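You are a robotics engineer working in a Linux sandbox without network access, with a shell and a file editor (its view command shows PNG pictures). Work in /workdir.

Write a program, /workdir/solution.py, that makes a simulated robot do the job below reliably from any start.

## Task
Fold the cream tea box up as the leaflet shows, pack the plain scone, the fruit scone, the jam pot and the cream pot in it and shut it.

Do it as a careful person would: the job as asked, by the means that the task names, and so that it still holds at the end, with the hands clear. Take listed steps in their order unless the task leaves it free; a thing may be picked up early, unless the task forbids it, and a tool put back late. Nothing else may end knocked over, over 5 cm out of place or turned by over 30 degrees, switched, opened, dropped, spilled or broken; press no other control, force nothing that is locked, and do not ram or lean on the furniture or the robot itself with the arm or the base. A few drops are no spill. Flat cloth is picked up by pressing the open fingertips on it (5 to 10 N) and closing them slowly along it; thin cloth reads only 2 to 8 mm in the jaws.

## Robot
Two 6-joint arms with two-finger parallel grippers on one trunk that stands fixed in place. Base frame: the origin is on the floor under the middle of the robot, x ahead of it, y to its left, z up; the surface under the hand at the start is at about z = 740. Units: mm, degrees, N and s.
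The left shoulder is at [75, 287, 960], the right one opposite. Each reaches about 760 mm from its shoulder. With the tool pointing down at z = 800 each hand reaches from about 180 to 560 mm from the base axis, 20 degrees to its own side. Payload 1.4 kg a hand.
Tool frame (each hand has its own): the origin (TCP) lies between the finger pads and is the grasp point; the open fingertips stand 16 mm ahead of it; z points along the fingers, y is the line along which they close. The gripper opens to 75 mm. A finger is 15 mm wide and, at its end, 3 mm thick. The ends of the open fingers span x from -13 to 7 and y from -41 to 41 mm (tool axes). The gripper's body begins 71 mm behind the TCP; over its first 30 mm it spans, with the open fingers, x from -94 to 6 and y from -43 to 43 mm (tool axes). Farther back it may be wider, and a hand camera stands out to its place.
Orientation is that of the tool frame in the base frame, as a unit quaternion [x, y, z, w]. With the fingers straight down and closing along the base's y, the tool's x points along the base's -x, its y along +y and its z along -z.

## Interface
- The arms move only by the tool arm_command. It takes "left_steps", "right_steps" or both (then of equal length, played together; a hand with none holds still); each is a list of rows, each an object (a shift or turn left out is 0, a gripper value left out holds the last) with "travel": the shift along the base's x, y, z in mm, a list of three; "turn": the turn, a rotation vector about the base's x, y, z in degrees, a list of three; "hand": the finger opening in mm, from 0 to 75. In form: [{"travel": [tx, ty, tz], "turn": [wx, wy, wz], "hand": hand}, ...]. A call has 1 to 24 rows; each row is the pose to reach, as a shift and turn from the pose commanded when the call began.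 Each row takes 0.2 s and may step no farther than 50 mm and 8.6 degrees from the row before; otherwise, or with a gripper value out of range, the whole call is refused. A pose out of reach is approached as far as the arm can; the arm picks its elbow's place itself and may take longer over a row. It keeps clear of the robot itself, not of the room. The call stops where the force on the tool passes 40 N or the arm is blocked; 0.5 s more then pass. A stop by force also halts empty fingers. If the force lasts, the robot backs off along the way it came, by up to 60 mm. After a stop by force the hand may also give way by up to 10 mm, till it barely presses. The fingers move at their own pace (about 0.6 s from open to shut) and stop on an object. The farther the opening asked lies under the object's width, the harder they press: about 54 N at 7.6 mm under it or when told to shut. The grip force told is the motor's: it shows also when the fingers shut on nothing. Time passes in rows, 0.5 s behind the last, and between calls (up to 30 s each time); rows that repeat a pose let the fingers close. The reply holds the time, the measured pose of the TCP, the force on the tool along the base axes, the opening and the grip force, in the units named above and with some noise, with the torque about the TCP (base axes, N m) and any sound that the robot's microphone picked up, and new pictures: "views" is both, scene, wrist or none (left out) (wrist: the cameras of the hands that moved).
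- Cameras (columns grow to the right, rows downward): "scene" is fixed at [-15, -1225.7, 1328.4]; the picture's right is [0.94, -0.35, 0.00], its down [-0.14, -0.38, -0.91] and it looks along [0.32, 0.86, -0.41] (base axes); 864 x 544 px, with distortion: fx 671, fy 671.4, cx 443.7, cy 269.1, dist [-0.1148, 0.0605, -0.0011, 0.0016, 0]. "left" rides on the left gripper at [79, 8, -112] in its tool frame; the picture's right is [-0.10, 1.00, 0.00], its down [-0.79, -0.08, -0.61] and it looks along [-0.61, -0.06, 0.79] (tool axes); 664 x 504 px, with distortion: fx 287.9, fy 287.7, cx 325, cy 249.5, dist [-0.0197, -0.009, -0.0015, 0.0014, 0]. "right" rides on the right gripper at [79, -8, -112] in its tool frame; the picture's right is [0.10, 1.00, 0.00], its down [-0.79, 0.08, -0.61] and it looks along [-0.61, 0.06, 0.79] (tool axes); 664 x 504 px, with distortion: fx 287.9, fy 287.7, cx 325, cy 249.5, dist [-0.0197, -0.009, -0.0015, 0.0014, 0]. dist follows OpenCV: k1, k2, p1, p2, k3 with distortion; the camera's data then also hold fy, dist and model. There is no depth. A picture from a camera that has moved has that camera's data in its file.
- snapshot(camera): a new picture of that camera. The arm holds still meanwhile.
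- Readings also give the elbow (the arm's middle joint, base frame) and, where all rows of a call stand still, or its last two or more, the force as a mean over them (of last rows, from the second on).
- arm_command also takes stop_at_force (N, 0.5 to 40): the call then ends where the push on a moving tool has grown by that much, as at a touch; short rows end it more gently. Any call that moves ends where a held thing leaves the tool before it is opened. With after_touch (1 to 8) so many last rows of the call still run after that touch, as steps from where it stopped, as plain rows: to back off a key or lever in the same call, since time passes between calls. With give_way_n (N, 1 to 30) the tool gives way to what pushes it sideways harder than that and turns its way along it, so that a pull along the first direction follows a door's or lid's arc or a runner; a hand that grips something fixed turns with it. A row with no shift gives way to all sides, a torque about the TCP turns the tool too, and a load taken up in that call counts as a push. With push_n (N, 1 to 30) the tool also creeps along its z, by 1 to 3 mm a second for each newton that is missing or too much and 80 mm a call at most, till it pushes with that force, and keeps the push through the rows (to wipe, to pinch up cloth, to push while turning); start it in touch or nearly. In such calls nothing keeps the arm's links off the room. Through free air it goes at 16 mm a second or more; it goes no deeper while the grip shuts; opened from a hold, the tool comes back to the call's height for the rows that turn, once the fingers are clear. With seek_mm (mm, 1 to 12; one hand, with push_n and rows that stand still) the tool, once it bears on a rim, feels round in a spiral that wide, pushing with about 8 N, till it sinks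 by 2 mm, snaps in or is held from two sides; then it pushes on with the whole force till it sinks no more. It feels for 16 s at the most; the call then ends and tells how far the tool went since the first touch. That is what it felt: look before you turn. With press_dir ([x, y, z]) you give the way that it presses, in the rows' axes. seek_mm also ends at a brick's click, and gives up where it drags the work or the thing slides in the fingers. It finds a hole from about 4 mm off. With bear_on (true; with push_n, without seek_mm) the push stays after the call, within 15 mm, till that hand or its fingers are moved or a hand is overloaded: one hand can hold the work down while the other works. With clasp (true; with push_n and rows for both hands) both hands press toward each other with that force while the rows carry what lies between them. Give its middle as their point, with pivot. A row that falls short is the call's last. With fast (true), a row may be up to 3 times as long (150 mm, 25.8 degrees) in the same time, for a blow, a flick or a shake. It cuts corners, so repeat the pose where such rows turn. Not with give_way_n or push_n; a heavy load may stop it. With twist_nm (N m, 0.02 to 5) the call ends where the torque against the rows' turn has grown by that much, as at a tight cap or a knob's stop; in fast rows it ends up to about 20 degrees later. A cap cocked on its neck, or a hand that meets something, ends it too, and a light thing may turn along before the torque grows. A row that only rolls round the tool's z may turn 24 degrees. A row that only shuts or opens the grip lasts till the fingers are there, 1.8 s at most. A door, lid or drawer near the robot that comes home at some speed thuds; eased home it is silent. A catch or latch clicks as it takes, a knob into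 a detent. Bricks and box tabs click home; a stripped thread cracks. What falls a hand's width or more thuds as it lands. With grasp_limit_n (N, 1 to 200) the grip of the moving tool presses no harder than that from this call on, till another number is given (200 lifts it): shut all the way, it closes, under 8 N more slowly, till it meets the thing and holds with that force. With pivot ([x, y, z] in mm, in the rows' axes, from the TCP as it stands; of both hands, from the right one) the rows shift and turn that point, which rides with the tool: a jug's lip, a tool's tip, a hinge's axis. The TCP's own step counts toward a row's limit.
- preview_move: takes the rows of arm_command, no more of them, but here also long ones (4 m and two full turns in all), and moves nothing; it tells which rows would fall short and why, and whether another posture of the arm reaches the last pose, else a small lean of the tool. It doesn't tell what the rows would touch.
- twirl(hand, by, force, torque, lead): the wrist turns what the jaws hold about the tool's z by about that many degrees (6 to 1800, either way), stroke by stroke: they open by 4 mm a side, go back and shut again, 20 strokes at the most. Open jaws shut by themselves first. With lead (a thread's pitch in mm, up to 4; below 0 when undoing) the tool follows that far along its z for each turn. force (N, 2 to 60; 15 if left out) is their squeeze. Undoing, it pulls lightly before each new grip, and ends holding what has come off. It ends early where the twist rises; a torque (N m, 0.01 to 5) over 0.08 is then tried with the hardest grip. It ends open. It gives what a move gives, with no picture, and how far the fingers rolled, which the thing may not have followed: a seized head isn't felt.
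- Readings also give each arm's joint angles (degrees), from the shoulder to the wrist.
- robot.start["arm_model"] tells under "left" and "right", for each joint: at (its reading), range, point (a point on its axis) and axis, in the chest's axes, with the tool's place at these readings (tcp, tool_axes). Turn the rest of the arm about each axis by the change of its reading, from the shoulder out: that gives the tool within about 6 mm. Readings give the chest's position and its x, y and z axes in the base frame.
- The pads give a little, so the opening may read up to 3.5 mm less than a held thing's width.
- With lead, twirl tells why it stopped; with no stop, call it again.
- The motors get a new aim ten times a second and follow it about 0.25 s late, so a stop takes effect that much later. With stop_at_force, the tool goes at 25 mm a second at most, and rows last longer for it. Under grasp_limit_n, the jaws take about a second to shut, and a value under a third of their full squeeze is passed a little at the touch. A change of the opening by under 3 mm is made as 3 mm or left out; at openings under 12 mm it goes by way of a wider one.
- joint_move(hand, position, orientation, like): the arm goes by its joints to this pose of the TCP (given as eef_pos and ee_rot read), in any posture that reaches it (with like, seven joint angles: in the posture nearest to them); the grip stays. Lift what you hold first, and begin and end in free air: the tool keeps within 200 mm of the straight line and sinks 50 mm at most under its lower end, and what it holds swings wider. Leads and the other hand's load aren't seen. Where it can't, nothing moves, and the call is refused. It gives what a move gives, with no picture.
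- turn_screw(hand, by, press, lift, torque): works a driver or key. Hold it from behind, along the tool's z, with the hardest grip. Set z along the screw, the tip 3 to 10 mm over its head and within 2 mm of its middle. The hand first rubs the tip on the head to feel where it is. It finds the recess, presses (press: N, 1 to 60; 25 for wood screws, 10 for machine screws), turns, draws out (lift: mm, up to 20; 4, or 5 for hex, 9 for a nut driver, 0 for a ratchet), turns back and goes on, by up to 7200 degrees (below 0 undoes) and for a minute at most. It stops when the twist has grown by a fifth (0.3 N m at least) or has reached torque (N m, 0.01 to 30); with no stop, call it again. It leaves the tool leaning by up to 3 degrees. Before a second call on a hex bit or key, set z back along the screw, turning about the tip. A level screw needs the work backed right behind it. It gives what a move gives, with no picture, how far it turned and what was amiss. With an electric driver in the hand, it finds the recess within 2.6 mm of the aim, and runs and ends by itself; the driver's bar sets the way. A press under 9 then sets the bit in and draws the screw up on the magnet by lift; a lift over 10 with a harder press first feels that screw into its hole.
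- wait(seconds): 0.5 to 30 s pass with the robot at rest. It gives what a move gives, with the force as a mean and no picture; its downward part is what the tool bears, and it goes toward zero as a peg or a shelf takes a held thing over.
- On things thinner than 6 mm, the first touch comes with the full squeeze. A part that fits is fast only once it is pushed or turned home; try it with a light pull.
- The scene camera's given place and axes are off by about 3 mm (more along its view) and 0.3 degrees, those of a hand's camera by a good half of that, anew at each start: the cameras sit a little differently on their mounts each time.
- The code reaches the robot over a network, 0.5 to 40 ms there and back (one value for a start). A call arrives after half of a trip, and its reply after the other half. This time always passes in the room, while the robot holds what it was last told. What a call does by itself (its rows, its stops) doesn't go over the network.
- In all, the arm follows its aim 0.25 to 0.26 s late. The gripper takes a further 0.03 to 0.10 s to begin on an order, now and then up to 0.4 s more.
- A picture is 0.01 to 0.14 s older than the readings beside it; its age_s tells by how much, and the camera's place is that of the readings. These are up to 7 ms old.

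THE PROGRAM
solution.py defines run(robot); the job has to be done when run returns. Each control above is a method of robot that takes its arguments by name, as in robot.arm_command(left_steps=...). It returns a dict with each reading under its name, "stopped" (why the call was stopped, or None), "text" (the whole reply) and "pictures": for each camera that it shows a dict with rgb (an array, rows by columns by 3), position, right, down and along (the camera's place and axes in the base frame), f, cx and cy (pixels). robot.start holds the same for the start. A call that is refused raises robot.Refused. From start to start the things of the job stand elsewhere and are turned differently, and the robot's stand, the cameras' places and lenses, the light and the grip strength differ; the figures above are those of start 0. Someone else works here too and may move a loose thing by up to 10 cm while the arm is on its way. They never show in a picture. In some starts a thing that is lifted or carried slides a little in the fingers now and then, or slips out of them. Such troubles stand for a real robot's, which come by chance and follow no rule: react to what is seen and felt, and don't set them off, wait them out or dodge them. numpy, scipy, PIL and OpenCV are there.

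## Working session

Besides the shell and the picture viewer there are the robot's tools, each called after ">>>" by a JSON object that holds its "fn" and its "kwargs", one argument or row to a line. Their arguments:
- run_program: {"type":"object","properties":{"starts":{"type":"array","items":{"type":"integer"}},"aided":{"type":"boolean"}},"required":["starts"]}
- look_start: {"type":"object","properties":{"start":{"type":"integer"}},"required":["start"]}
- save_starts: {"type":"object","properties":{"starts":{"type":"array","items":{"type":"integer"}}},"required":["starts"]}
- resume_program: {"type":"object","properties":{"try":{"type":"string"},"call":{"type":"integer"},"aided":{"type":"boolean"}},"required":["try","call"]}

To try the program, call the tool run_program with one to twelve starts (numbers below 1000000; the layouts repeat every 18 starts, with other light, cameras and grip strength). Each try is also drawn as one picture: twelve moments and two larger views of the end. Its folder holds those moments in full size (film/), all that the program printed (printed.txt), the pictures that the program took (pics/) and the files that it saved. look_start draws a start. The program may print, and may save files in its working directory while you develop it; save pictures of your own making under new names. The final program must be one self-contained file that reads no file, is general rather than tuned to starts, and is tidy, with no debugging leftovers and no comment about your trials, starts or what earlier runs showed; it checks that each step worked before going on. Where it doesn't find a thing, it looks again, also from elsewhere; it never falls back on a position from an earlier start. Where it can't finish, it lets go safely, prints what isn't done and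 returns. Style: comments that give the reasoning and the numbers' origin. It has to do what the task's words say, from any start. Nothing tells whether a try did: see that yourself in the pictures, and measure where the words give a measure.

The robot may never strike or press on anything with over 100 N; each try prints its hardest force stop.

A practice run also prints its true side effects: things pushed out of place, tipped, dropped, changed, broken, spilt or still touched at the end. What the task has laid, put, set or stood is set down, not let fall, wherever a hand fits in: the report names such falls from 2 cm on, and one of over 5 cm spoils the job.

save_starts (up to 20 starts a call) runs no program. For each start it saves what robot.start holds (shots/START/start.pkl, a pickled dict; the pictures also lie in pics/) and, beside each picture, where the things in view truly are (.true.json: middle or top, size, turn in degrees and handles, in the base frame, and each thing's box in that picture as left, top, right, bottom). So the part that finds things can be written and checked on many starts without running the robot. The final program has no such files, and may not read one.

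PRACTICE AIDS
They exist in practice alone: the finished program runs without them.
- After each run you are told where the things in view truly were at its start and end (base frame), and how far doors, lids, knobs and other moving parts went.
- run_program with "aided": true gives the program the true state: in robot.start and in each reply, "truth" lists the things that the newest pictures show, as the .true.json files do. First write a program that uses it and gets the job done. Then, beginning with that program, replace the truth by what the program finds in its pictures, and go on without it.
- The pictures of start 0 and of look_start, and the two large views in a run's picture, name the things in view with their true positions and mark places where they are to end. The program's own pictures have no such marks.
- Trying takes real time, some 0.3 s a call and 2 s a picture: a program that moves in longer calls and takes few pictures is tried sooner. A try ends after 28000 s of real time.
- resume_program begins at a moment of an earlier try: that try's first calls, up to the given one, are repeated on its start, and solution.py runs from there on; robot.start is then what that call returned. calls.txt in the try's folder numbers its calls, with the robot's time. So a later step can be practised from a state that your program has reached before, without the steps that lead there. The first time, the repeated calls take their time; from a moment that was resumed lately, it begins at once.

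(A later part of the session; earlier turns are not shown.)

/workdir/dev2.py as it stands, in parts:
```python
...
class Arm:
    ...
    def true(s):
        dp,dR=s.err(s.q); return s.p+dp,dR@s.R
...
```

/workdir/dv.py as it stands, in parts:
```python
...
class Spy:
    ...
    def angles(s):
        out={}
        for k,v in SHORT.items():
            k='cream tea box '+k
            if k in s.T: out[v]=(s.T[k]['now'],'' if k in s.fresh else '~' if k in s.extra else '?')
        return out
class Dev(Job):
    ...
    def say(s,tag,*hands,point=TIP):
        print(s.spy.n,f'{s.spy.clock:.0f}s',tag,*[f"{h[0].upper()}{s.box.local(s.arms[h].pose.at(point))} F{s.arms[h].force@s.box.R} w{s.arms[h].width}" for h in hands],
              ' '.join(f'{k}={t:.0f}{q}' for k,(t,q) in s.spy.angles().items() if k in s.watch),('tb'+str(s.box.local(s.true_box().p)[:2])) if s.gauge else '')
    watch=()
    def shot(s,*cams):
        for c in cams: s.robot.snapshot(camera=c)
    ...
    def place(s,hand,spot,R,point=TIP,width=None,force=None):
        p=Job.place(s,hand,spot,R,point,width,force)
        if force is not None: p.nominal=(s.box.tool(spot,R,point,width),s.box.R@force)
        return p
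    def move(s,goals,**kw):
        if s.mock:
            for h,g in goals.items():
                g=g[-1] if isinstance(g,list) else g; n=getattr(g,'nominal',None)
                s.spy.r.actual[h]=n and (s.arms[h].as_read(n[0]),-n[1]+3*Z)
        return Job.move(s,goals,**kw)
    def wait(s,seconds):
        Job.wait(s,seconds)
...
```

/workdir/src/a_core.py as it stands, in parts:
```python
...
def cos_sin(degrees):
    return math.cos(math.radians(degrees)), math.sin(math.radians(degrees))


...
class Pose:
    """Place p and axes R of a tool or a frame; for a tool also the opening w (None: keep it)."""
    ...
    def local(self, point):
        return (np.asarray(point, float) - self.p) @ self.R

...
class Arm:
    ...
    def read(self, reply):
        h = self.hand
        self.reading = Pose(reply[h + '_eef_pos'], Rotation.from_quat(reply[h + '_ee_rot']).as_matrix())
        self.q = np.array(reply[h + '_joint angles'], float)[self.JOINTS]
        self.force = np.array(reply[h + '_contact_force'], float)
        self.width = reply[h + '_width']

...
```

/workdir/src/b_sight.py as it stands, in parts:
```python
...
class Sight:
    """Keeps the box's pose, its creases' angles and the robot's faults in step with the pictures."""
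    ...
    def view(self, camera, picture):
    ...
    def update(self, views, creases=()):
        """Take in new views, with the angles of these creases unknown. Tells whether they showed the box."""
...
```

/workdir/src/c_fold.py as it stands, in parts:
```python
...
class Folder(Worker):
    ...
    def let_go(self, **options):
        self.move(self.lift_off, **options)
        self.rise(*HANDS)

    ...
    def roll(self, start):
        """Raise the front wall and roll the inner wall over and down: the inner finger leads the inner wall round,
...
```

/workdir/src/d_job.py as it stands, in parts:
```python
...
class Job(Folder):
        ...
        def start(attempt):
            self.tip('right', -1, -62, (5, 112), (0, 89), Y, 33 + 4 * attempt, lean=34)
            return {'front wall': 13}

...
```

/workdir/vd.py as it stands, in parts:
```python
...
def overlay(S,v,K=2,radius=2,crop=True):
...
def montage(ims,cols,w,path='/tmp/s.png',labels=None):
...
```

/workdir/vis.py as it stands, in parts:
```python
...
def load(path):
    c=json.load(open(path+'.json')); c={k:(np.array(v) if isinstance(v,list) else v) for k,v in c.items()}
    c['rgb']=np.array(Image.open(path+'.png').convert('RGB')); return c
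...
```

```bash
cd /workdir; for s in 0 13 4; do echo == $s; head -c 3300 runs/072_start$s/printed.txt | cut -c1-150; done
```

```text
== 0
12 survey box[442.4   3.1] -4.3 err[0. 0.] 0.0 edge 255 [1.3 1.2 1. ] [-1.2  0.6  2.9]
12 13s PEEL
12 13s SLIDE [408.  26.]
16 15s    approach  [94 84] box[442.4   2.1] -4.4 err[ 0.1 -1. ] -0.1
23 25s    inspect  [87 82] box[414.9  22.5] -2.3 err[-0.7 -2. ] 0.2
27 30s    approach  [86 90] box[415.4  21.6] -2.3 err[-0.1 -3. ] 0.3
   floor -3.5
      held LS=26 BW=7 F [ 0.7 -0.6 26.5] [-6.1 -0.3 -0.5]
      held LS=46 BW=12 F [ 0.8  0.8 26.5] [-2.8 -0.6  0.9]
50 77s    inspect  [87 84] box[416.1  21.5] -2.2 err[ 0.6 -3. ] 0.3 LS=17/18? LFE=3/1? LBE=3/0 LW=3/0?
50 77s SWEEP left 43 17 146 4
54 82s    approach  [88 93] box[416.9  20.8] -2.3 err[ 1.4 -3.7] 0.2
      held LS=146 LFE=-28 LBE=-28 F [ 6.1  0.4 12. ] [ 0.2 -0.4 25.9]
66 114s    inspect  [85 79] box[415.3  20.3] -1.9 err[ 0.8 -4.2] 0.1 LS=-1/87? LFE=11/-13 LBE=10/-13
   OVERRIDE LFE
   OVERRIDE LBE
66 114s PEEL
70 120s    approach  [55 88] box[414.8  22.4] -1.8 err[ 0.2 -2.2] 0.2 LS=-1/87 LFE=-15/-13 LBE=-13/-13
   OVERRIDE LS
   floor -2.4
      held LS=136 F [ 1.5 -1.  26.5] [-2.3 -0.9 -0.5]
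      held LS=94 F [ 1.  -0.3 26.4] [-1.  -1.7 -0.4]
93 166s    inspect  [91 83] box[421.6  17.5] 3.6 err[ 0.8 -3. ] 0.4 LS=87/87?
93 166s TIP left 1 45 46
93 166s SLIDE [396.  26.]
97 172s    approach  [91 91] box[421.2  16.4] 3.4 err[ 0.3 -4.1] 0.3
104 182s    inspect  [90 80] box[398.5  25.3] 2.1 err[-0.4 -3.4] 0.1 LFE=-12/-13
108 186s    approach  [76 77] box[398.   26.1] 2.1 err[-0.8 -2.7] 0.1
      held RS=44 BW=15 F [ 2.4 -1.8 -2.5] [ 0.  -2.3 23.5]
123 214s    inspect  [93 85] box[399.   23.1] 2.2 err[-0.8 -3.6] 0.2 RS=20/17?
123 214s SWEEP right 43 20 146 4
127 219s    approach  [86 82] box[398.8  23. ] 2.2 err[-1.  -3.7] 0.2 RS=15/17
      held RS=143 RFE=-20 RBE=-20 F [ 0.5  0.9 24.4] [-5.3 -0.4  9.7]
139 250s    inspect  [81 83] box[400.8  22.7] 2.4 err[-0.1 -4. ] -0.2 RS=85/85 RFE=-8/-7 RBE=-6/-7
139 250s EARS left [-1, 1] 142
143 255s    approach  [63 85] box[400.3  22.8] 2.5 err[-0.6 -3.9] -0.1 LFE=-15/-12?
      held RFE=141 F [ 0.5  1.5 -0.6] [ 1.4 -0.1 26.3]
      held RFE=83 LFE=149 F [-1.7  1.   1.3] [-0.5 -1.1 25.6]
159 302s    inspect  [91 80] box[399.9  22.3] 2.5 err[-1.  -4.4] -0.1 LS=83/82? RFE=84/83 LFE=89/88 FL=3/0?
159 302s TIP right -1 -62 33
163 306s    approach  [78 83] box[400.   22.8] 2.5 err[-0.9 -3.9] -0.1 RFE=87/83
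      held FW=33 F [-0.3  0.  26.8] [-1.  -1.3 -2.2]
178 333s    inspect  [82 82] box[399.5  24.3] 2.3 err[-0.4 -4.4] 0.3 RFE=84/83 FW=12/12 FL=6/0?
178 333s NUDGE 1 0
182 337s    approach  [61 73] box[400.5  24.7] 2.3 err[ 0.6 -4. ] 0.3 FL=3/0?
192 351s    inspect  [79 79] box[399.6  23.9] 2.3 err[-0.3 -4.9] 0.2 LS=88/87?
192 351s ROLL 12
196 355s    approach  [80 72] box[400.1  23.7] 2.1 err[ 0.2 -5. ] 0.1
216 390s    inspect  [85 82] box[400.3  24.1] 2.2 err[ 0.4 -4.6] 0.2 RS=88/88 RFE=85/90 FW=90/90 WT=82/70 IW=96/108
   OVERRIDE WT
   OVERRIDE IW
216 390s LATCH 0 24
220 394s    approach  [88 75] box[400.1  24.2] 2.1 err[ 0.2 -4.5] 0.1 RFE=85/90 WT=71/70 IW=109/108 LW=6/1?
229 405s    inspect  [80 85] box[399.7  24.4] 2.2 err[-0.1 -4.3] 0.1 RFE=85/90
229 405s LATCH 40 26
233 409s    approach  [88 85] box[399.9  24.7] 2.1 err[-0.  -4.1] 0.1 RFE=85/90
242 419s    inspect  [81 84] box[400.   24.8] 2.2 err[ 0.1 -4. ] 0.2 RFE=85/90
242 419s LATCH -40
== 13
12 survey box[377.6  17.4] -5.9 err[0. 0.] 0.0 edge 258 [-1.  -0.1  2.9] [-0.1  0.6 -1.1]
12 14s PEEL
12 14s SLIDE [408.  26.]
16 16s    approach  [94 84] box[378.1  16.8] -6.0 err[ 0.5 -0.6] -0.1
23 26s    inspect  [87 88] box[395.3  20.1] -4.5 err[-0.2 -1.5] 0.2
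23 26s SLIDE [408.  26.]
27 30s    approach  [94 80] box[395.5  19.8] -4.7 err[ 0.  -1.8] 0.0
34 39s    inspect  [87 76] box[412.   25.6] -2.9 err[ 1.5 -2. ] -0.4
38 44s    approach  [85 87] box[412.  25.] -3.0 err[ 1.5 -2.6] -0.5
   floor 0.6
      held LS=27 BW=8 F [ 0.7  0.7 26.9] [-4.7 -1.2  0.1]
      held LS=46 BW=11 F [ 1.   0.7 26.6] [-1.3  2.6  0. ]
60 89s    inspect  [89 82] box[413.3  25.1] -2.9 err[ 1.8 -2.5] -0.5 LS=16/17? LFE=3/1? LBE=3/0 LW=3/0?
60 89s SWEEP left 43 16 146 4
64 94s    approach  [90 80] box[413.4  24.9] -3.0 err[ 2.  -2.7] -0.6
      held LS=147 LFE=-30 LBE=-30 F [ 6.6  0.9 12.1] [-0.4 -0.3 25.3]
76 125s    inspect  [83 80] box[412.6  24.4] -2.6 err[ 2.1 -3.2] -0.7 LS=-1/87? LFE=13/-14 LBE=11/-14
   OVERRIDE LFE
   OVERRIDE LBE
76 125s PEEL
80 130s    approach  [57 89] box[412.   24.5] -2.6 err[ 1.5 -3.2] -0.7 LS=-1/87 LFE=-15/-14 LBE=-14/-14
   OVERRIDE LS
   floor -1.2
      held LS=135 F [-0.2  1.6 27.2] [-2.1  0.1 -0.3]
      held LS=93 F [ 1.5  1.3 27.7] [0.5 1.  1. ]
103 177s    inspect  [87 84] box[421.5  16.8] 5.8 err[ 0.6 -3. ] -0.4 LS=88/87?
103 177s TIP left 1 45 46
103 177s SLIDE [396.  26.]
107 181s    approach  [93 85] box[421.4  16.4] 5.7 err[ 0.4 -3.4] -0.4
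114 191s    inspect  [86 85] box[399.7  24.7] 3.0 err[ 1.  -2.9] -0.3
118 195s    approach  [80 67] box[399.5  25.3] 3.0 err[ 0.8 -2.4] -0.3
      held RS=46 BW=15 F [ 2.5  0.8 -3.3] [-0.2 -1.3 25. ]
133 223s    inspect  [91 85] box[399.1  23.1] 3.1 err[ 0.3 -3.5] -0.2 RS=20/18?
133 223s SWEEP right 43 20 146 4
137 228s    approach  [89 83] box[399.4  23. ] 3.0 err[ 0.6 -3.6] -0.2 RS=16/18
      held RS=143 RFE=-21 RBE=-21 F [ 1.3 -0.5 27.4] [-5.5 -0.4  9.4]
149 259s    inspect  [92 80] box[400.9  23.4] 3.5 err[ 1.1 -3.3] -0.4 RS=85/85 RFE=-9/-8 RBE=-0/-8
149 259s EARS left [-1, 1] 142
153 264s    approach  [54 62] box[400.4  23.7] 3.7 err[ 0.6 -3. ] -0.2 RBE=-0/-8
      held RFE=144 RBE=-8 F [1.8 0.7 0.1] [ 0.3 -1.8 24.3]
      held RFE=85 LFE=146 RBE=-8 F [-1.9  1.3  0.6] [ 0.  -1.1 23.4]
169 310s    inspect  [87 75] box[400.5  22.3] 3.5 err[ 0.6 -4.3] -0.3 RS=83/82 LS=84/82? RFE=87/85 LFE=88/86 RBE=-1/-8 FL=3/0?
169 310s TIP right -1 -62 33
173 315s    approach  [82 64] box[400.2  23. ] 3.4 err[ 0.4 -3.6] -0.5 RBE=-1/-8 LW=6/1?
      held RBE=-8 FW=33 F [ 0.   0.3 25.7] [-0.1 -2.8  0.7]
188 341s    inspect  [88 79] box[398.7  24.4] 3.6 err[ 0.9 -3.3] -0.2 RS=86/85 RBE=-1/-8 FW=12/12 FL=5/0?
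188 341s NUDGE 1 0
192 346s    approach FAILED [37  6] box[398.7  24.4] 3.6 err[ 0.9 -3.3] -0.2 RBE=-1/-8
202 359s    inspect  [87 77] box[398.9  24. ] 3.6 err[ 1.1 -3.6] -0.3 LS=89/88? RBE=-1/-8
202 359s ROLL 11
206 363s    approach  [81 59] box[399.4  23.9] 3.4 err[ 1.6 -3.8] -0.4 RBE=-2/-8 FL=2/0?
226 393s    inspect  [65 69] box[398.9  20.6] 3.6 err[ 1.  -4.1] -0.2 RBE=-3/-8 FW=52/51 WT=73/53 IW=95/61
   OVERRIDE WT
   OVERRIDE IW
226 393s ROLL 52
230 397s    approach  [83 74] box[398.9  21.3] 3.6 err[ 1.1 -3.4] -0.2 RFE=89/85 RBE=-9/-8 WT=57/53 IW=64/61
250 426s    inspect  [90 85] box[3
== 4
12 survey box[510.4  -6.3] -10.4 err[0. 0.] 0.0 edge 312 [ 2.2  1.6 -2.2] [ 1.2 -0.8 -1.5]
12 12s PEEL
12 12s SLIDE [396.  26.]
16 16s    approach  [94 84] box[511.3  -6.8] -10.5 err[ 1.  -0.3] -0.0
24 29s    inspect  [87 85] box[420.7  22.2] -5.5 err[0.6 0.4] -0.3
24 29s SLIDE [396.  26.]
28 33s    approach  [94 85] box[420.7  22.7] -5.5 err[0.5 0.9] -0.3
35 43s    inspect  [86 86] box[408.5  25.5] -3.3 err[-0.7  1.7] 0.1
39 48s    approach  [70 87] box[409.3  24.9] -3.4 err[0.2 1.1] 0.1
   floor -4.9
      held LS=26 BW=8 F [ 0.1 -0.6 26.1] [-5.2 -0.8  0. ]
      held LS=45 BW=12 F [ 1.2  0.3 26.9] [-1.3  0.1 -0.9]
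64 97s    inspect  [88 85] box[410.1  24.7] -3.5 err[ 1. -0.] -0.0 LS=16/17? LFE=4/1? LBE=3/0 LW=3/0?
64 97s SWEEP left 43 16 146 4
68 102s    approach  [78 89] box[410.5  24.1] -3.6 err[ 1.4 -0.6] -0.2
      held LS=148 LFE=-36 LBE=-36 F [ 7.3  0.6 11.5] [ 0.8 -0.1 25.3]
80 133s    inspect  [84 80] box[409.6  24.3] -3.3 err[ 1.5 -0.4] -0.3 LS=-1/88? LFE=16/-17 LBE=13/-17
   OVERRIDE LFE
   OVERRIDE LBE
80 133s PEEL
84 139s    approach  [45 87] box[409.4  24.4] -3.3 err[ 1.3 -0.3] -0.4 LS=-1/88 LFE=-20/-17 LBE=-17/-17
   OVERRIDE LS
   floor -6.6
      held LS=135 F [ 1.9 -0.2 26.3] [-3.1 -1.2 -1.2]
      held LS=141 F [ 1.8 -0.1 27. ] [-3.  -2.2  0.8]
109 188s    inspect  [89 78] box[409.3  22.5] 2.3 err[1.2 0.7] 0.0 LS=88/88? LFE=-17/-17
109 188s TIP left 1 45 46
109 188s SLIDE [432.  26.]
113 193s    approach  [91 87] box[409.1  20.7] 2.1 err[ 0.9 -1.1] -0.2
120 202s    inspect  [89 86] box[428.2  23.1] 0.6 err[ 1.  -0.8] -0.5
124 206s    approach  [75 82] box[428.1  23.8] 0.7 err[ 1.  -0.1] -0.4
      held RS=29 BW=8 F [ 1.9  1.2 -0.8] [-0.5 -2.4 25.1]
139 234s    inspect  [88 83] box[429.6  22.4] 0.8 err[1.5 0.4] -0.3 RS=-16/14? RBE=-7/1
   OVERRIDE RBE
139 234s TIP left 1 45 46
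143 239s    approach  [60 67] box[429.4  22.5] 0.9 err[1.3 0.5] -0.2 RS=-11/14 RBE=2/1
   OVERRIDE RS
      held RS=36 BW=11 F [ 1.9  1.4 -1.1] [-1.1 -1.1 25.3]
158 267s    inspect  [93 85] box[431.1  21. ] 0.9 err[ 1.  -0.9] -0.2 RS=20/17?
158 267s SWEEP right 43 20 146 4
158 267s SLIDE [396.  26.]
162 272s    approach  [87 82] box[430.8  19.8] 0.8 err[ 0.6 -2.1] -0.3 RS=15/17
169 282s    inspect  [91 87] box[400.4  25.1] 0.6 err[ 0.3 -0.6] 0.1 RS=20/17
173 286s    approach  [87 78] box[400.6  25.6] 0.5 err[ 0.5 -0.1] 0.0 RS=15/17
      held RS=141 RFE=-14 RBE=-14 F [ 0.6  0.7 26.1] [-5.1 -0.9  8. ]
185 316s    inspect  [83 83] box[403.   25.2] 1.2 err[ 0.9 -0.6] 0.1 RS=84/84
185 316s EARS left [-1, 1] 142
189 321s    approach  [71 70] box[402.7  24.7] 1.2 err[ 0.6 -1. ] 0.1
      held RFE=140 F [ 0.2 -1.   0. ] [-0.5 -1.6 25.9]
      held LS=83 RFE=83 LFE=149 F [-1.1  1.2  0.3] [-0.8 -1.9 25.8]
205 368s    inspect  [92 84] box[402.7  23.8] 1.1 err[ 0.6 -2. ] -0.0 LS=84/82? RFE=84/83 LFE=89/88 FL=3/0?
205 368s TIP right -1 -62 33
209 372s    approach  [83 78] box[402.6  24.2] 1.0 err[ 0.4 -1.6] -0.1
      held FW=33 F [-0.1  0.7 23.4] [-1.  -3.2  2.1]
224 399s    inspect  [92 74] box[401.8  26.7] 1.2 err[ 0.7 -1. ] 0.1 FW=11/12
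224 399s NUDGE 1 0
228 403s    approach  [54 66] box[401.7  27.4] 1.1 err[ 0.6 -0.4] 0.0
238 417s    inspect  [89 76] box[401.5  26.6] 1.2 err[ 0.4 -1.2] 0.1 LS=89/88?
238 417s NUDGE -1 0
242 421s    approach  [79 61] box[4
```

View /workdir/runs/072_start0/film.png

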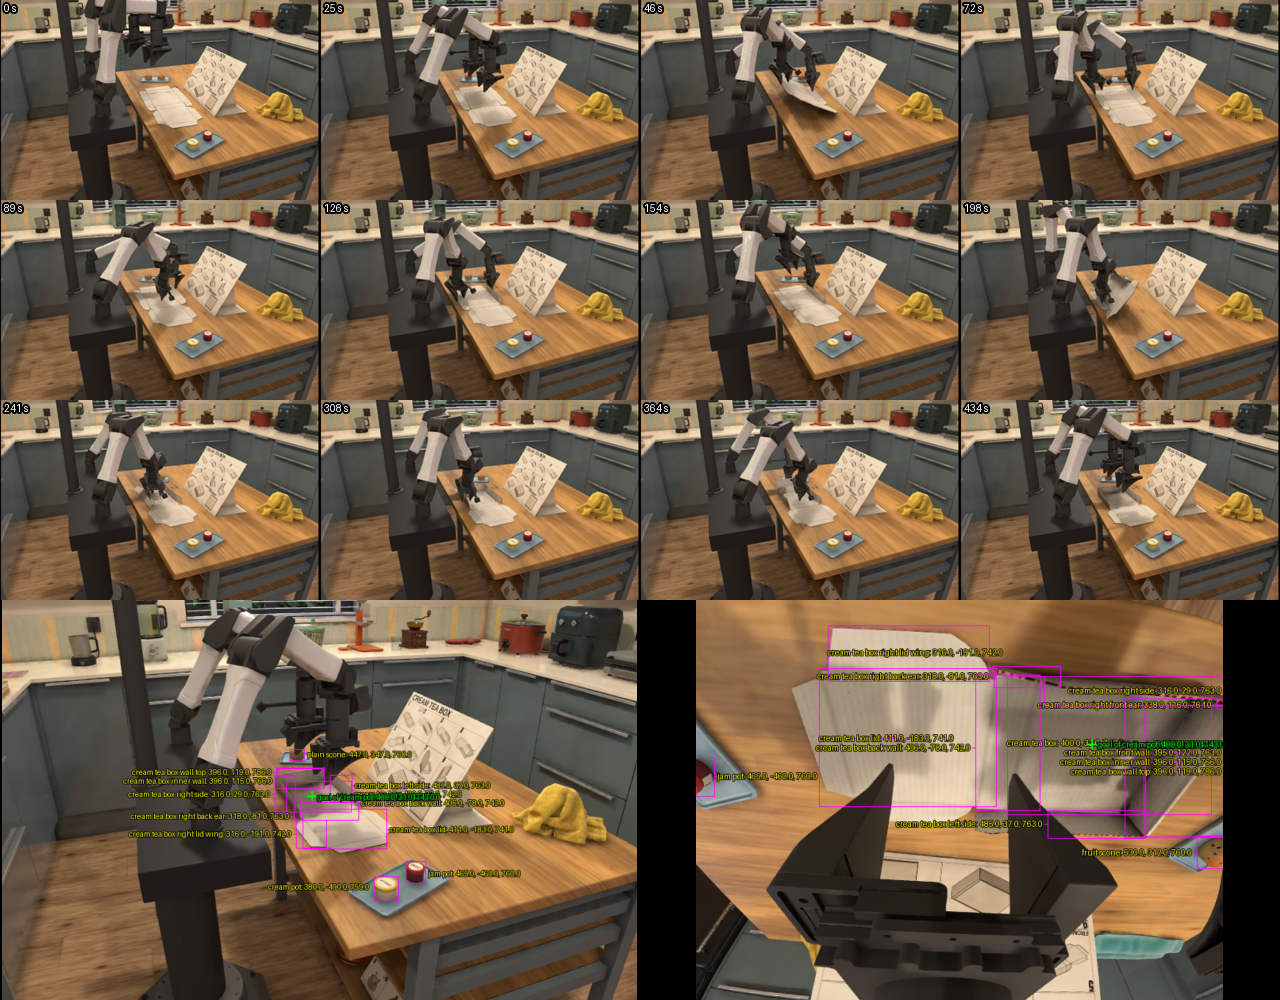

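```bash
cd /workdir; python3 - <<'E'
import json,glob
for f in sorted(glob.glob('shots/0/pics/*left*.true.json'))[:1]:
    for t in json.load(open(f)):
        if any(k in t['name'] for k in('inner wall','wall top','front wall','inside','front ear')) or t['name']=='cream tea box': print(t)
E
ls runs | tail -18 | tr '\n' ' '; for r in 059 060 061; do echo == $r; cut -c1-170 runs/${r}_start0/printed.txt | head -42; done
```

```text
062_start0 063_start0 064_start0 065_start0 066_start0 067_start0 068_start0 069_start0 070_start0 071_start20 071_start22 071_start23 071_start25 071_start30 071_start33 072_start0 072_start13 072_start4 == 059
7 258s raised L[ -1.1 108.2  71.4] F[-2.2  2.1 -0.3] w50.0 box[398.  25.] -0.6 RS=84 LS=87 RFE=89 LFE=89 RBE=-6 LBE=-13 FW=88 WT=7 IW=6
8 262s level L[ 0.2 80.7 38.5] F[-0.1 -0.5  5.5] w45.5 box[398.  25.] -0.6 RS=86 LS=87 RFE=90 LFE=89 RBE=-6 LBE=-13 FW=84 WT=81 IW=12
   ! 9 arm_command ['stopped in row 7 (left hand): the held thing left the tool; the commanded pose is now the measured one']
10 265s rolled L[-0.6 78.7 22.3] F[-0.4 -0.6  4.9] w28.1 R[ -3.3 -50.    3.2] F[ 1.1 -3.  11.3] w0.0 box[398.  25.] -0.6 RS=90 LS=90 RFE=90 LFE=89 RBE=-6 LBE=-13 FW=88 WT
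   ! 11 arm_command ['stopped in row 4 (left hand): the held thing left the tool; the commanded pose is now the measured one']
12 268s swung L[-0.6 81.9 25. ] F[-0.2  0.9  0.4] w15.3 box[398.  25.] -1.1 z743 tilt1 RS=89 LS=89 RFE=90 LFE=90 RBE=-6 LBE=-13 FW=89 WT=87 IW=75
14 270s squeeze 26 14.9 L[-0.9 82.5 26.1] F[ 2.1 -1.8 -0.3] w14.9 box[398.  26.] -0.6 z743 tilt1 RS=89 LS=89 RFE=90 LFE=90 RBE=-6 LBE=-13 FW=88 WT=84 IW=80
16 271s squeeze 29 14.9 L[-1.1 83.1 27.1] F[ 1.7 -0.8 -2. ] w14.9 box[398.  26.] -0.6 z743 tilt1 RS=89 LS=89 RFE=90 LFE=90 RBE=-6 LBE=-13 FW=88 WT=84 IW=80
18 273s squeeze 32 14.8 L[-0.9 83.1 29.9] F[ 0.5  0.1 -2.6] w14.8 box[398.  26.] -0.6 z745 tilt2 RS=89 LS=89 RFE=90 LFE=90 RBE=-6 LBE=-13 FW=88 WT=83 IW=81 BW=2
19 274s down 4 L[-0.7 83.2 29.1] F[-1.  -0.8 -0.6] w14.8 box[398.  26.] -0.6 z745 tilt2 RS=89 LS=89 RFE=90 LFE=90 RBE=-6 LBE=-13 FW=88 WT=83 IW=81 BW=2
20 275s down 7 L[-0.2 83.4 26.4] F[ 4.  -1.8  0. ] w14.9 box[398.  26.] -0.6 z743 tilt1 RS=89 LS=89 RFE=90 LFE=90 RBE=-6 LBE=-13 FW=88 WT=83 IW=81
21 276s down 10 L[ 0.  83.8 23.7] F[-1.7  0.2  2.2] w14.9 box[399.  25.] -1.1 RS=88 LS=89 RFE=90 LFE=90 RBE=-6 LBE=-13 FW=88 WT=83 IW=81
22 278s down 13 L[-0.4 83.6 22.7] F[-2.3  1.2  5.6] w14.9 box[399.  25.] -0.6 RS=88 LS=89 RFE=90 LFE=90 RBE=-6 LBE=-13 FW=88 WT=83 IW=82
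23 278s squeeze 14.2 L[-0.5 83.1 22.8] F[-2.   0.5  5.9] w14.2 box[399.  25.] -0.6 RS=88 LS=88 RFE=90 LFE=90 RBE=-6 LBE=-13 FW=90 WT=79 IW=86
25 281s open L[ 0.1 84.1 26.4] F[ 2.4 -1.8  0.7] w50.0 box[399.  27.] -1.1 RS=88 LS=88 RFE=89 LFE=89 RBE=-6 LBE=-13 FW=84 WT=67 IW=64
27 284s rolled box[398.  27.] -0.6 RS=85 LS=87 RFE=86 LFE=87 RBE=-6 LBE=-13 FW=51 WT=50 IW=50
== 060
7 258s raised L[ -0.2 107.7  72.1] F[-1.5  2.3 -1.1] w50.0 box[398.  25.] -0.6 RS=84 LS=87 RFE=89 LFE=89 RBE=-6 LBE=-13 FW=88 WT=7 IW=6
8 262s level L[ 0.3 80.7 38. ] F[ 0.8 -1.   4.8] w45.5 box[398.  25.] -0.6 RS=87 LS=87 RFE=89 LFE=89 RBE=-6 LBE=-13 FW=82 WT=83 IW=12
   ! 9 arm_command ['stopped in row 7 (left hand): the held thing left the tool; the commanded pose is now the measured one']
   ! 10 arm_command ['stopped in row 4 (left hand): the held thing left the tool; the commanded pose is now the measured one']
11 267s rolled L[-0.  77.2 21.5] F[ 3.3 -2.7  2.3] w29.2 R[-10.2 -56.7  -6.5] F[ 1.   0.2 31.4] w0.0 box[398.  25.] -0.6 RS=90 LS=90 RFE=90 LFE=90 RBE=-6 LBE=-13 FW=88 WT
12 269s deep L[-0.6 76.1 12.4] F[ 0.4 -1.3  5. ] w29.3 R[-10.3 -56.6  -6.5] F[ 2.6 -0.9 32.4] w0.0 box[398.  25.] -0.6 RS=90 LS=90 RFE=90 LFE=90 RBE=-6 LBE=-13 FW=88 WT=9
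14 271s squeeze 15 21.2 L[-0.3 80.3 12. ] F[ 2.4 -1.6  7.4] w21.2 box[398.  25.] -0.6 RS=90 LS=90 RFE=90 LFE=90 RBE=-6 LBE=-13 FW=88 WT=96 IW=63
15 272s squeeze 30 18.7 L[-0.7 80.1 12.3] F[ 3.9 -1.1  7.2] w18.7 box[398.  25.] -0.6 RS=89 LS=89 RFE=90 LFE=90 RBE=-6 LBE=-13 FW=89 WT=86 IW=76
16 273s squeeze 200 8.5 L[-1.  84.4 11.6] F[-2.1  1.9  6.2] w8.5 box[398.  25.] -0.6 RS=88 LS=88 RFE=90 LFE=90 RBE=-6 LBE=-13 FW=90 WT=73 IW=108
17 274s down L[-0.7 86.2 11.3] F[ 3.4 -2.3 13.3] w8.5 box[398.  25.] -0.6 RS=88 LS=88 RFE=90 LFE=90 RBE=-6 LBE=-13 FW=90 WT=73 IW=108
19 276s open L[-1.3 86.6 11.4] F[-0.8  0.6 -0.2] w49.7 box[398.  25.] -0.6 RS=88 LS=88 RFE=90 LFE=90 RBE=-6 LBE=-13 FW=90 WT=75 IW=104
21 279s rolled box[398.  25.] -0.6 RS=88 LS=88 RFE=90 LFE=90 RBE=-6 LBE=-13 FW=90 WT=76 IW=103
== 061
   ! 3 arm_command ['heard: click, click']
4 286s pressed L[-3.3 85.4 41.9] F[ 0.6 -0.9 23.5] w0.0 box[398.  25.] -0.6 RS=89 LS=89 RFE=90 LFE=90 RBE=-6 LBE=-13 FW=90 WT=88 IW=91
['right_elbow: [173.9, -258.8, 1204.0]', "left joints allow a turn about the tool's z of: [50.0, -190.0]", 'chest position: [-0.2, 0.0, 960.1]', 'chest axes: [[1.0, 0.0, 
6 287s off box[398.  25.] -0.6 RS=89 LS=89 RFE=90 LFE=90 RBE=-6 LBE=-13 FW=89 WT=88 IW=90
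13 300s turn 146 R[ 66.5 -56.9  19.3] F[-0.8 -0.3  0.6] w0.0 box[398.  25.] -0.6 RS=89 LS=89 RFE=90 LFE=90 RBE=-6 LBE=157 FW=89 WT=88 IW=90
15 311s off R[  49.5 -111.9   52.5] F[ 1.2  0.3 -1.1] w0.0 box[398.  25.] -0.6 RS=89 LS=89 RFE=90 LFE=90 RBE=-6? LBE=93 FW=89 WT=88 IW=90
18 320s turn 146 R[-64.  -61.6  15. ] F[ 0.1 -0.5  0.5] w0.0 box[398.  25.] -0.6 RS=89 LS=89 RFE=90 LFE=90 RBE=147 LBE=93 FW=89 WT=88 IW=91
20 331s off R[ -49.3 -110.    54. ] F[ 1.2  0.6 -2.2] w0.0 box[398.  25.] -0.6 RS=89 LS=89 RFE=90 LFE=90 RBE=88 LBE=93 FW=89 WT=88 IW=91
22 334s ears box[398.  25.] -0.6 RS=89 LS=89 RFE=90 LFE=90 RBE=88 LBE=93 FW=89 WT=88 IW=91
26 340s grasp 2.3 L[84.2  9.5 20. ] F[-2.5  1.7  0.5] w2.3 box[399.  25.] -0.6 z742 tilt1 RS=89? LS=89 RFE=90 LFE=90 RBE=88 LBE=93 FW=89 WT=88 IW=91
35 359s tipped RW box[399.  24.] -0.6 RS=89? LS=90 RFE=90 LFE=90 RBE=88 LBE=93 FW=89 WT=88 IW=91 BW=-2? RW=17
42 382s held R[ -46.3 -271.4   15. ] F[-2.8  0.5  4.5] w59.9 box[397.  24.] 1.1 RS=89 LS=90 RFE=90? LFE=90? RBE=88 LBE=93 FW=89? WT=88? IW=91 RW=150
45 387s RW box[397.  24.] 1.1 RS=89 LS=90 RFE=90? LFE=90? RBE=88 LBE=93 FW=89? WT=88 IW=91 RW=89
49 394s grasp 2.3 L[-85.1   9.8  19.7] F[ 0.5 -0.   0.2] w2.3 box[395.  24.] 1.7 RS=89 LS=90? RFE=90 LFE=90 RBE=88 LBE=93 FW=89 WT=88 IW=91 RW=89?
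58 413s tipped LW box[396.  22.] 1.1 RS=89 LS=90? RFE=90 LFE=90 RBE=88 LBE=93 FW=89 WT=88 IW=91 RW=89? LW=15
65 436s held R[  60.3 -272.1    8.3] F[ 5.1 -0.6  4. ] w60.5 box[405.  18.] -5.1 RS=89 LS=90 RFE=90? LFE=90? RBE=88 LBE=93 FW=89? WT=88? IW=91 RW=89 LW=87
68 442s LW box[406.  16.] -5.7 RS=89 LS=90 RFE=90? LFE=90? RBE=88 LBE=93 FW=89? WT=88 IW=91? RW=89 LW=47
72 448s grasp 2.3 L[-85.7 -35.5  19.4] F[-0.   0.2 -0.5] w2.3 box[404.  17.] -5.7 RS=89 LS=90? RFE=90 LFE=90? RBE=88 LBE=93? FW=89 WT=88 IW=91 RW=89 LW=47
81 468s tipped FL box[403.  14.] -5.8 z743 tilt1 RS=89 LS=90? RFE=90 LFE=90? RBE=87 LBE=93? FW=89 WT=88 IW=91 BW=-3 LID=3 FL=18 RW=89 LW=47
89 491s held R[  -0.7 -277.5   22.4] F[ 1.4 -2.6  0.6] w34.2 box[403.  14.] -5.8 z742 tilt1 RS=89 LS=90 RFE=90? LFE=90? RBE=87 LBE=93 FW=89? WT=88? IW=91? BW=-3 LID=3 FL=
92 497s FL box[403.  14.] -5.8 z743 tilt1 RS=89 LS=90 RFE=90? LFE=90? RBE=87 LBE=93 FW=89? WT=88? IW=91? BW=-4 LID=3 FL=80 RW=89 LW=47Traceback (most recent call last):
  File "<stdin>", line 4, in <module>
  File "<stdin>", line 4, in <genexpr>
TypeError: string indices must be integers, not 'str'
```

```bash
cd /workdir; python3 - <<'E'
import json,glob,pickle
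s=pickle.load(open('shots/0/start.pkl','rb')); print(s.keys())
for f in sorted(glob.glob('shots/0/pics/*left*.true.json'))[:1]:
    d=json.load(open(f)); print(d.keys() if isinstance(d,dict) else type(d))
    for t in d['things'] if 'things' in d else list(d.values())[0]:
        if any(k in t['name'] for k in('inner wall','wall top','front wall','inside','right front ear')) or t['name']=='cream tea box': print(t)
E
ls runs/072_start0/pics | tail -12; ls runs/061_start0/pics | head -20
```

```text
dict_keys(['stopped', 'text', 'clock', 'left_eef_pos', 'left_ee_rot', 'left_contact_force', 'left_torque', 'left_width', 'left_grip_force', 'left_joint angles', 'left_elbow', 'right_eef_pos', 'right_ee_rot', 'right_contact_force', 'right_torque', 'right_width', 'right_grip_force', 'right_joint angles', 'right_elbow', 'chest position', 'chest axes', 'pictures', 'arm_model'])
dict_keys(['time_s', 'things'])
{'name': 'cream tea box', 'centre': [443.0, 8.0, 741.0], 'size': [168.0, 178.0, 3.0], 'yaw': 176.0, 'tilt': 0, 'foot_top_z': [740.0, 743.0], 'box': [217, 180, 340, 272]}
{'name': 'cream tea box inside', 'top': [442.0, 6.0, 743.0], 'size': [141.0, 141.0], 'yaw': 176.0}
{'name': 'cream tea box right front ear', 'centre': [344.0, 127.0, 741.0], 'handles': [[350.0, 148.0, 741.0]], 'moves': 'turns', 'axis': [1.0, -0.06, 0.0], 'pivot': [342.0, 100.0, 741.0], 'now': -0.0, 'shut_open': [90.0, 0.0], 'box': [338, 159, 380, 187]}
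{'name': 'cream tea box front wall', 'centre': [450.0, 118.0, 741.0], 'moves': 'turns', 'axis': [1.0, -0.06, 0.0], 'pivot': [448.0, 97.0, 741.0], 'now': -0.0, 'shut_open': [90.0, 0.0], 'box': [333, 186, 371, 274]}
{'name': 'cream tea box wall top', 'centre': [451.0, 143.0, 741.0], 'moves': 'turns', 'axis': [1.0, -0.06, 0.0], 'pivot': [451.0, 140.0, 741.0], 'now': 0.0, 'shut_open': [90.0, 0.0], 'box': [357, 190, 374, 272]}
{'name': 'cream tea box inner wall', 'centre': [453.0, 168.0, 741.0], 'handles': [[453.0, 181.0, 741.0]], 'moves': 'turns', 'axis': [1.0, -0.06, 0.0], 'pivot': [451.0, 147.0, 741.0], 'now': 0.0, 'shut_open': [90.0, 0.0], 'box': [361, 190, 403, 272]}
278_left.json
278_left.png
279_right.json
279_right.png
282_left.json
282_left.png
283_right.json
283_right.png
292_left.json
292_left.png
293_right.json
293_right.png
246_scene.json
246_scene.png
258_scene.json
258_scene.png
```

```bash
cd /workdir; python3 - <<'E'
s=open('dv.py').read()
s=s.replace("""        return Job.move(s,goals,**kw)
""","""        r=Job.move(s,goals,**kw)
        if s.trace: s.say('mv',*s.trace)
        return r
    trace=()
    def grip(s,hand,width,limit=200):
        r=Job.grip(s,hand,width,limit)
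        if s.trace: s.say(f'grip {width}/{limit}',*s.trace)
        return r
    def tab(s):
        T=s.spy.angles(); a=np.cumsum([T[k][0] for k in('FW','WT','IW')]); v=lambda a:vec(*cos_sin(a))
        return 'tab'+str(vec(89,1.35)+43*v(a[0])+6.7*v(a[1])+44.2*v(a[2]))
""")
s=s.replace("""if s.gauge else '')""","""if s.gauge else '',s.tab() if 'IW' in s.watch else '')""")
s=s.replace("""f'{k}={t:.0f}{q}' for k,(t,q) in s.spy.angles().items() if k in s.watch)""","""f'{k}={t:.1f}{q}' for k,(t,q) in s.spy.angles().items() if k in s.watch)""")
open('dv.py','w').write(s)
E
cat > solution.py <<'E'
def run(robot):
    exec(open('/workdir/dv.py').read(),globals())
    d=Dev(robot,'072_start13'); d.trust=8; d.watch=('FW','WT','IW','RS','LS'); d.trace=('left',)
    def clinch():
        def astride(y, z, width=None):
            return d.place('left', vec(0, y, z), DOWN, width=width)
        d.move({'left': [astride(79, 18, 29), astride(79, 9, 29)]}, step=4, rest=1)
        d.move({'left': astride(82, 9, 22)})
        d.grip('left', 0, 30)
        d.grip('left', 0)
        d.move({'left': astride(85.6, 9)})
        d.grip('left', 0, 12)
        for z in (5,1,-3,-7):
            d.move({'left': astride(85.6, z)},rest=2)
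        d.shot('left')
        d.move({'left': astride(85.6, 9)})
        d.grip('left', 14); d.grip('left', 18)
        d.grip('left', 50)
        d.let_go()
    d.clinch=clinch
    try:
        d.roll(12)
    except Exception: traceback.print_exc(file=sys.stdout)
E
```

```text
(no output)
```

>>> {"fn": "resume_program", "kwargs": {
  "try": "072_start13",
  "call": 202,
  "aided": true
}}

```text
start 13: the program ran to its end; ended at 398 s after 28 calls; force stops 0; side effects: none; picture: runs/073_start13/film.png
truly, at the start (base frame, mm): cream tea box middle [374.0, 17.0, 741.0], turned 174.0 degrees; plain scone middle [545.0, 281.0, 760.0], turned -9.0 degrees; cream tea box inside top [374.0, 15.0, 743.0], turned 174.0 degrees; fruit scone middle [456.0, 295.0, 760.0], turned 31.0 degrees; jam pot middle [455.0, -515.0, 760.0], turned 11.0 degrees; cream pot middle [438.0, -426.0, 759.0], turned 11.0 degrees; cream tea box right lid wing middle [254.0, -190.0, 741.0], turned to 0.0 degrees (shut 90.0, open 0.0); cream tea box lid middle [350.0, -198.0, 741.0], turned to 0.0 degrees (shut 90.0, open 0.0); cream tea box right back ear middle [257.0, -81.0, 741.0], turned to 0.0 degrees (shut 90.0, open 0.0); cream tea box back wall middle [362.0, -93.0, 741.0], turned to -0.0 degrees (shut 90.0, open 0.0); cream tea box lid flap middle [339.0, -298.0, 741.0], turned to 0.0 degrees (shut 90.0, open 0.0); cream tea box left lid wing middle [445.0, -211.0, 741.0], turned to 0.0 degrees (shut 90.0, open 0.0); cream tea box left back ear middle [467.0, -104.0, 741.0], turned to 0.0 degrees (shut 90.0, open 0.0); cream tea box right side middle [269.0, 29.0, 741.0], turned to 0.0 degrees (shut 90.0, open 0.0); cream tea box left side middle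 [479.0, 6.0, 741.0], turned to 0.0 degrees (shut 90.0, open 0.0); scone tray middle [501.0, 288.0, 745.0], turned 81.0 degrees
truly, at the end (base frame, mm): cream tea box middle [394.0, 27.0, 741.0], turned -176.0 degrees; plain scone middle [545.0, 281.0, 760.0], turned -9.0 degrees; cream tea box inside top [394.0, 25.0, 743.0], turned -176.0 degrees; fruit scone middle [456.0, 295.0, 760.0], turned 31.0 degrees; jam pot middle [455.0, -515.0, 760.0], turned 11.0 degrees; cream pot middle [438.0, -426.0, 759.0], turned 11.0 degrees; cream tea box wall top middle [389.0, 113.0, 785.0], turned to 80.3 degrees (shut 90.0, open 0.0); cream tea box inner wall middle [389.0, 109.0, 764.0], turned to 98.6 degrees (shut 90.0, open 0.0); cream tea box front wall middle [388.0, 116.0, 763.0], turned to 89.4 degrees (shut 90.0, open 0.0); cream tea box right front ear middle [331.0, 109.0, 764.0], turned to 89.5 degrees (shut 90.0, open 0.0); cream tea box left front ear middle [446.0, 116.0, 764.0], turned to 89.5 degrees (shut 90.0, open 0.0); cream tea box back wall middle [401.0, -84.0, 742.0], turned to 1.3 degrees (shut 90.0, open 0.0); cream tea box right back ear middle [313.0, -88.0, 763.0], turned to -7.9 degrees (shut 90.0, open 0.0); cream tea box right side middle [310.0, 21.0, 763.0], turned to 88.6 degrees (shut 90.0, open 0.0); cream tea box left side middle [478.0, 32.0, 763.0], turned to 88.6 degrees (shut 90.0, open 0.0); cream tea box left back ear middle [491.0, -77.0, 763.0], turned to -13.7 degrees (shut 90.0, open 0.0)
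truly, parts that move: cream tea box right lid wing turns from 90 (shut) to 0 (open) degrees: 0 at the start, 0 to 4.1 on the way, 1.3 at the end; cream tea box lid turns from 90 (shut) to 0 (open) degrees: 0 at the start, -1 to 0 on the way, -1 at the end; cream tea box right back ear turns from 90 (shut) to 0 (open) degrees: 0 at the start, -20.6 to 2.2 on the way, -7.9 at the end; cream tea box back wall turns from 90 (shut) to 0 (open) degrees: -0 at the start, -0.1 to 15.3 on the way, 1.3 at the end; cream tea box lid flap turns from 90 (shut) to 0 (open) degrees: 0 at the start, 0 to 0.3 on the way, 0.3 at the end; cream tea box left lid wing turns from 90 (shut) to 0 (open) degrees: 0 at the start, 0 to 1.3 on the way, 1.3 at the end; cream tea box left back ear turns from 90 (shut) to 0 (open) degrees: 0 at the start, -30.1 to 0.2 on the way, -13.7 at the end; cream tea box right side turns from 90 (shut) to 0 (open) degrees: 0 at the start, -0.1 to 143.3 on the way, 88.6 at the end
w0.0 RS=85.2 LS=87.5 FW=43.0 WT=8.6 IW=7.4 tb[-1.8  3.9] tab[147.4  73.8]
211 373s mv L[ -0.2 108.   71.1] F[-3.   1.6  0.7] w50.2 RS=84.4 LS=86.9 FW=87.2 WT=7.3 IW=6.2 tb[-1.8  3.9] tab[82.4 94.4]
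212 377s mv L[ 0.6 81.  37.6] F[-0.8 -0.4  3.9] w45.6 RS=87.1 LS=87.7 FW=85.1 WT=82.9 IW=12.2 tb[-1.8  3.9] tab[41.9 45.4]
213 379s mv L[ 0.1 75.1 24.6] F[-1.6  0.2  6.2] w29.4 RS=90.2 LS=90.2 FW=87.8 WT=97.7 IW=33.0 tb[-1.8  3.9] tab[49.4 16.2]
214 380s mv L[-0.1 75.  12.4] F[0.1 0.2 4.6] w28.7 RS=90.2 LS=90.2 FW=88.3 WT=97.5 IW=50.9 tb[-1.8  3.9] tab[59.3  6.7]
215 382s mv L[-0.4 78.8  9.9] F[ 3.2 -0.9  2.1] w19.9 RS=88.7 LS=88.7 FW=88.4 WT=84.8 IW=78.9 tb[-1.8  3.9] tab[70.   3.1]
216 382s grip 0/30 L[-0.8 79.8 10.4] F[ 3.2 -1.   2.6] w15.1 RS=88.3 LS=88.7 FW=90.2 WT=72.8 IW=96.7 tb[-1.8  3.9] tab[74.5  2.8]
217 383s grip 0/200 L[-1.2 82.5  9.8] F[-2.5  1.6  3. ] w8.5 RS=88.2 LS=88.2 FW=90.1 WT=71.7 IW=108.6 tb[-1.8  3.9] tab[82.9  2.2]
218 384s mv L[-0.5 84.1  9.9] F[ 3.2 -1.2  4.1] w8.5 RS=88.2 LS=88.2 FW=89.9 WT=71.7 IW=108.6 tb[-1.8  3.9] tab[82.9  2.3]
219 386s grip 0/12 L[-0.4 84.2  9.8] F[ 2.5 -1.2  4.4] w9.0 RS=88.2 LS=88.2 FW=89.9 WT=71.5 IW=108.7 tb[-1.8  3.9] tab[82.8  2.3]
220 387s mv L[-0.5 84.5  9.2] F[ 2.5 -1.2  8.7] w9.0 RS=88.2 LS=88.2 FW=89.9 WT=71.8 IW=108.4 tb[-1.8  3.9] tab[82.8  2.3]
221 388s mv L[-0.8 84.7  7.7] F[ 0.6 -0.4 14.1] w9.2 RS=88.4 LS=88.4 FW=89.7 WT=76.6 IW=103.7 tb[-1.8  3.9] tab[82.7  1.7]
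   ! 222 arm_command ['heard: click, click']
222 389s mv L[-1.2 84.   3.7] F[ 0.4 -0.4 13.6] w9.4 RS=88.6 LS=88.6 FW=89.5 WT=81.0 IW=99.5 tb[-1.8  3.9] tab[82.8  1.3]
223 390s mv L[-1.7 84.2  0.9] F[ 0.9 -0.5 13.1] w9.2 RS=88.6 LS=88.6 FW=89.5 WT=81.0 IW=99.5 tb[-1.8  3.9] tab[82.8  1.3]
225 391s mv L[-0.9 84.6  5.7] F[ 0.3 -0.8 -8. ] w9.2 RS=88.6 LS=88.6 FW=89.5 WT=81.0 IW=99.5 tb[-1.8  3.9] tab[82.8  1.3]
226 393s grip 14/200 L[-1.2 83.9  3. ] F[ 0.5 -1.2 -0.1] w14.3 RS=88.6 LS=88.6 FW=89.4 WT=80.3 IW=98.6 tb[-1.8  3.9] tab[81.5  1.4]
227 394s grip 18/200 L[-1.2 83.9  3.1] F[ 1.1 -0.7 -0.4] w18.2 RS=88.6 LS=88.6 FW=89.4 WT=80.3 IW=98.6 tb[-1.8  3.9] tab[81.5  1.4]
228 395s grip 50/200 L[-1.2 83.8  3.1] F[ 1.9 -1.  -1. ] w50.2 RS=88.6 LS=88.6 FW=89.4 WT=80.3 IW=98.6 tb[-1.8  3.9] tab[81.5  1.4]
229 397s mv L[-1.2 83.8  3.2] F[ 1.1  0.2 -0.8] w50.2 RS=88.6 LS=88.6 FW=89.4 WT=80.3 IW=98.6 tb[-1.8  3.9] tab[81.5  1.4]
230 398s mv L[-1.7 83.9 66.5] F[-0.2  0.6 -1.2] w50.2 RS=88.6 LS=88.6 FW=89.4 WT=80.3 IW=98.6 tb[-1.8  3.9] tab[81.5  1.4]
```

```bash
cd /workdir
cat vd.py
```

```text
# offline helpers for the vision code
import sys,pickle,json,time,glob,os
for f in ('a_core','b_sight'): exec(compile(open(f'/workdir/src/{f}.py').read(),f'/workdir/src/{f}.py','exec'))
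from PIL import Image
np.set_printoptions(suppress=True,linewidth=220,precision=2)
def start(n): return pickle.load(open(f'/workdir/shots/{n}/start.pkl','rb'))
def things(n): return {t['name']:t for c in('scene','left','right') for t in json.load(open(f'/workdir/shots/{n}/pics/000_{c}.true.json'))['things']}
def overlay(S,v,K=2,radius=2,crop=True):
    im=cv2.resize(np.clip(v.rgb,0,255).astype(np.uint8),None,fx=K,fy=K,interpolation=cv2.INTER_CUBIC)
    m=cv2.resize(np.isnan(v.white).astype(np.uint8),None,fx=K,fy=K,interpolation=cv2.INTER_NEAREST)>0; im[m]=im[m]*0.7+(0,0,50)
    _,_,uv,out=S.card.edges(S.card.frames(S.box,S.angles),v)
    if not len(uv): return im
    off,cl=v.steps(uv,out,radius)
    for q,o,c in zip(uv,off,cl): cv2.circle(im,tuple(((q+.5)*K*16-8).astype(int)),20,(0,0,255) if c!=c else (0,200,0) if c>.3 and abs(o)<1.2 else (255,0,0),-1,cv2.LINE_AA,4)
    if crop:
        a=np.maximum(uv.min(0)-25,0).astype(int)*K; b=(uv.max(0)+25).astype(int)*K; im=im[a[1]:b[1],a[0]:b[0]]
    return im
def montage(ims,cols,w,path='/tmp/s.png',labels=None):
    ims=[cv2.resize(i,None,fx=min(w/i.shape[1],w*.76/i.shape[0]),fy=min(w/i.shape[1],w*.76/i.shape[0]),interpolation=cv2.INTER_AREA) for i in ims]
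    rows=[]
    for r in range(0,len(ims),cols):
        h=max(i.shape[0] for i in ims[r:r+cols]); row=np.zeros((h,w*cols,3),np.uint8)
        for k,i in enumerate(ims[r:r+cols]):
            row[:i.shape[0],k*w:k*w+i.shape[1]]=i
            if labels: cv2.putText(row,str(labels[r+k]),(k*w+3,14),0,.5,(0,255,255),1)
        rows.append(row)
    Image.fromarray(np.vstack(rows)).save(path)
```

```bash
cd /workdir; cat >> vd.py <<'E'
SHORT={'right side':'RS','left side':'LS','right front ear':'RFE','left front ear':'LFE','right back ear':'RBE','left back ear':'LBE','front wall':'FW','wall top':'WT','inner wall':'IW','back wall':'BW','lid':'LID','lid flap':'FL','right lid wing':'RW','left lid wing':'LW'}
MINE={v:k.replace('right','near').replace('left','far').replace('lid ','') for k,v in SHORT.items()}
def replay(path):
    d=pickle.load(open(path,'rb')); arms={h:Arm(d['start'],h) for h in HANDS}
    for a in arms.values(): a.read(d['reply'])
    S=Sight(arms); S.faults[:]=d['faults']; S.doubt=d['doubt'].copy(); S.levers=d['levers']; S.box=S.kept=d['box'] and Pose(*d['box']); S.angles.update(d['angles'])
    return d,S,[S.view(c,dict(p,rgb=cv2.imdecode(p['rgb'],1))) for c,p in d['pics'].items()]
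def cmp(d,S): return ' '.join(f'{k}={S.angles[MINE[k]]:.0f}/{t:.0f}{q}' for k,(t,q) in d['truth'].items() if abs(t-S.angles[MINE[k]])>3)
E
cat > /tmp/r1.py <<'E'
exec(open('/workdir/vd.py').read())
ims=[]
for p in ('072_start0/look_0066','072_start4/look_0139','072_start13/look_0192'):
    d,S,V=replay(f'/workdir/runs/{p}.pkl'); print(p,d['creases'],cmp(d,S),[S.box.local(v.camera.p) for v in V])
    ok=S.update(V,d['creases']); print(ok,cmp(d,S)); ims+=[overlay(S,v,crop=False) for v in V]
montage(ims,2,660)
E
python3 /tmp/r1.py
```

```text
072_start0/look_0066 ('far side', 'far front ear', 'far back ear') LFE=2/-13 LBE=2/-13 [array([-122.99,  125.59,  250.13]), array([-112.2 , -130.96,  246.73])]
True LS=-1/87? LFE=11/-13 LBE=10/-13 LW=4/0?
072_start4/look_0139 ('near side', 'near front ear', 'near back ear')  [array([-115.19,  129.62,  252.63]), array([-119.27, -127.31,  252.19])]
True RS=-16/14? RBE=-7/1
072_start13/look_0192 () RBE=-1/-8 FL=5/0? LW=5/1? [array([124.15, 190.75, 133.68]), array([   6.98, -178.66,   99.99])]
False RBE=-1/-8 FL=5/0? LW=5/1?
```

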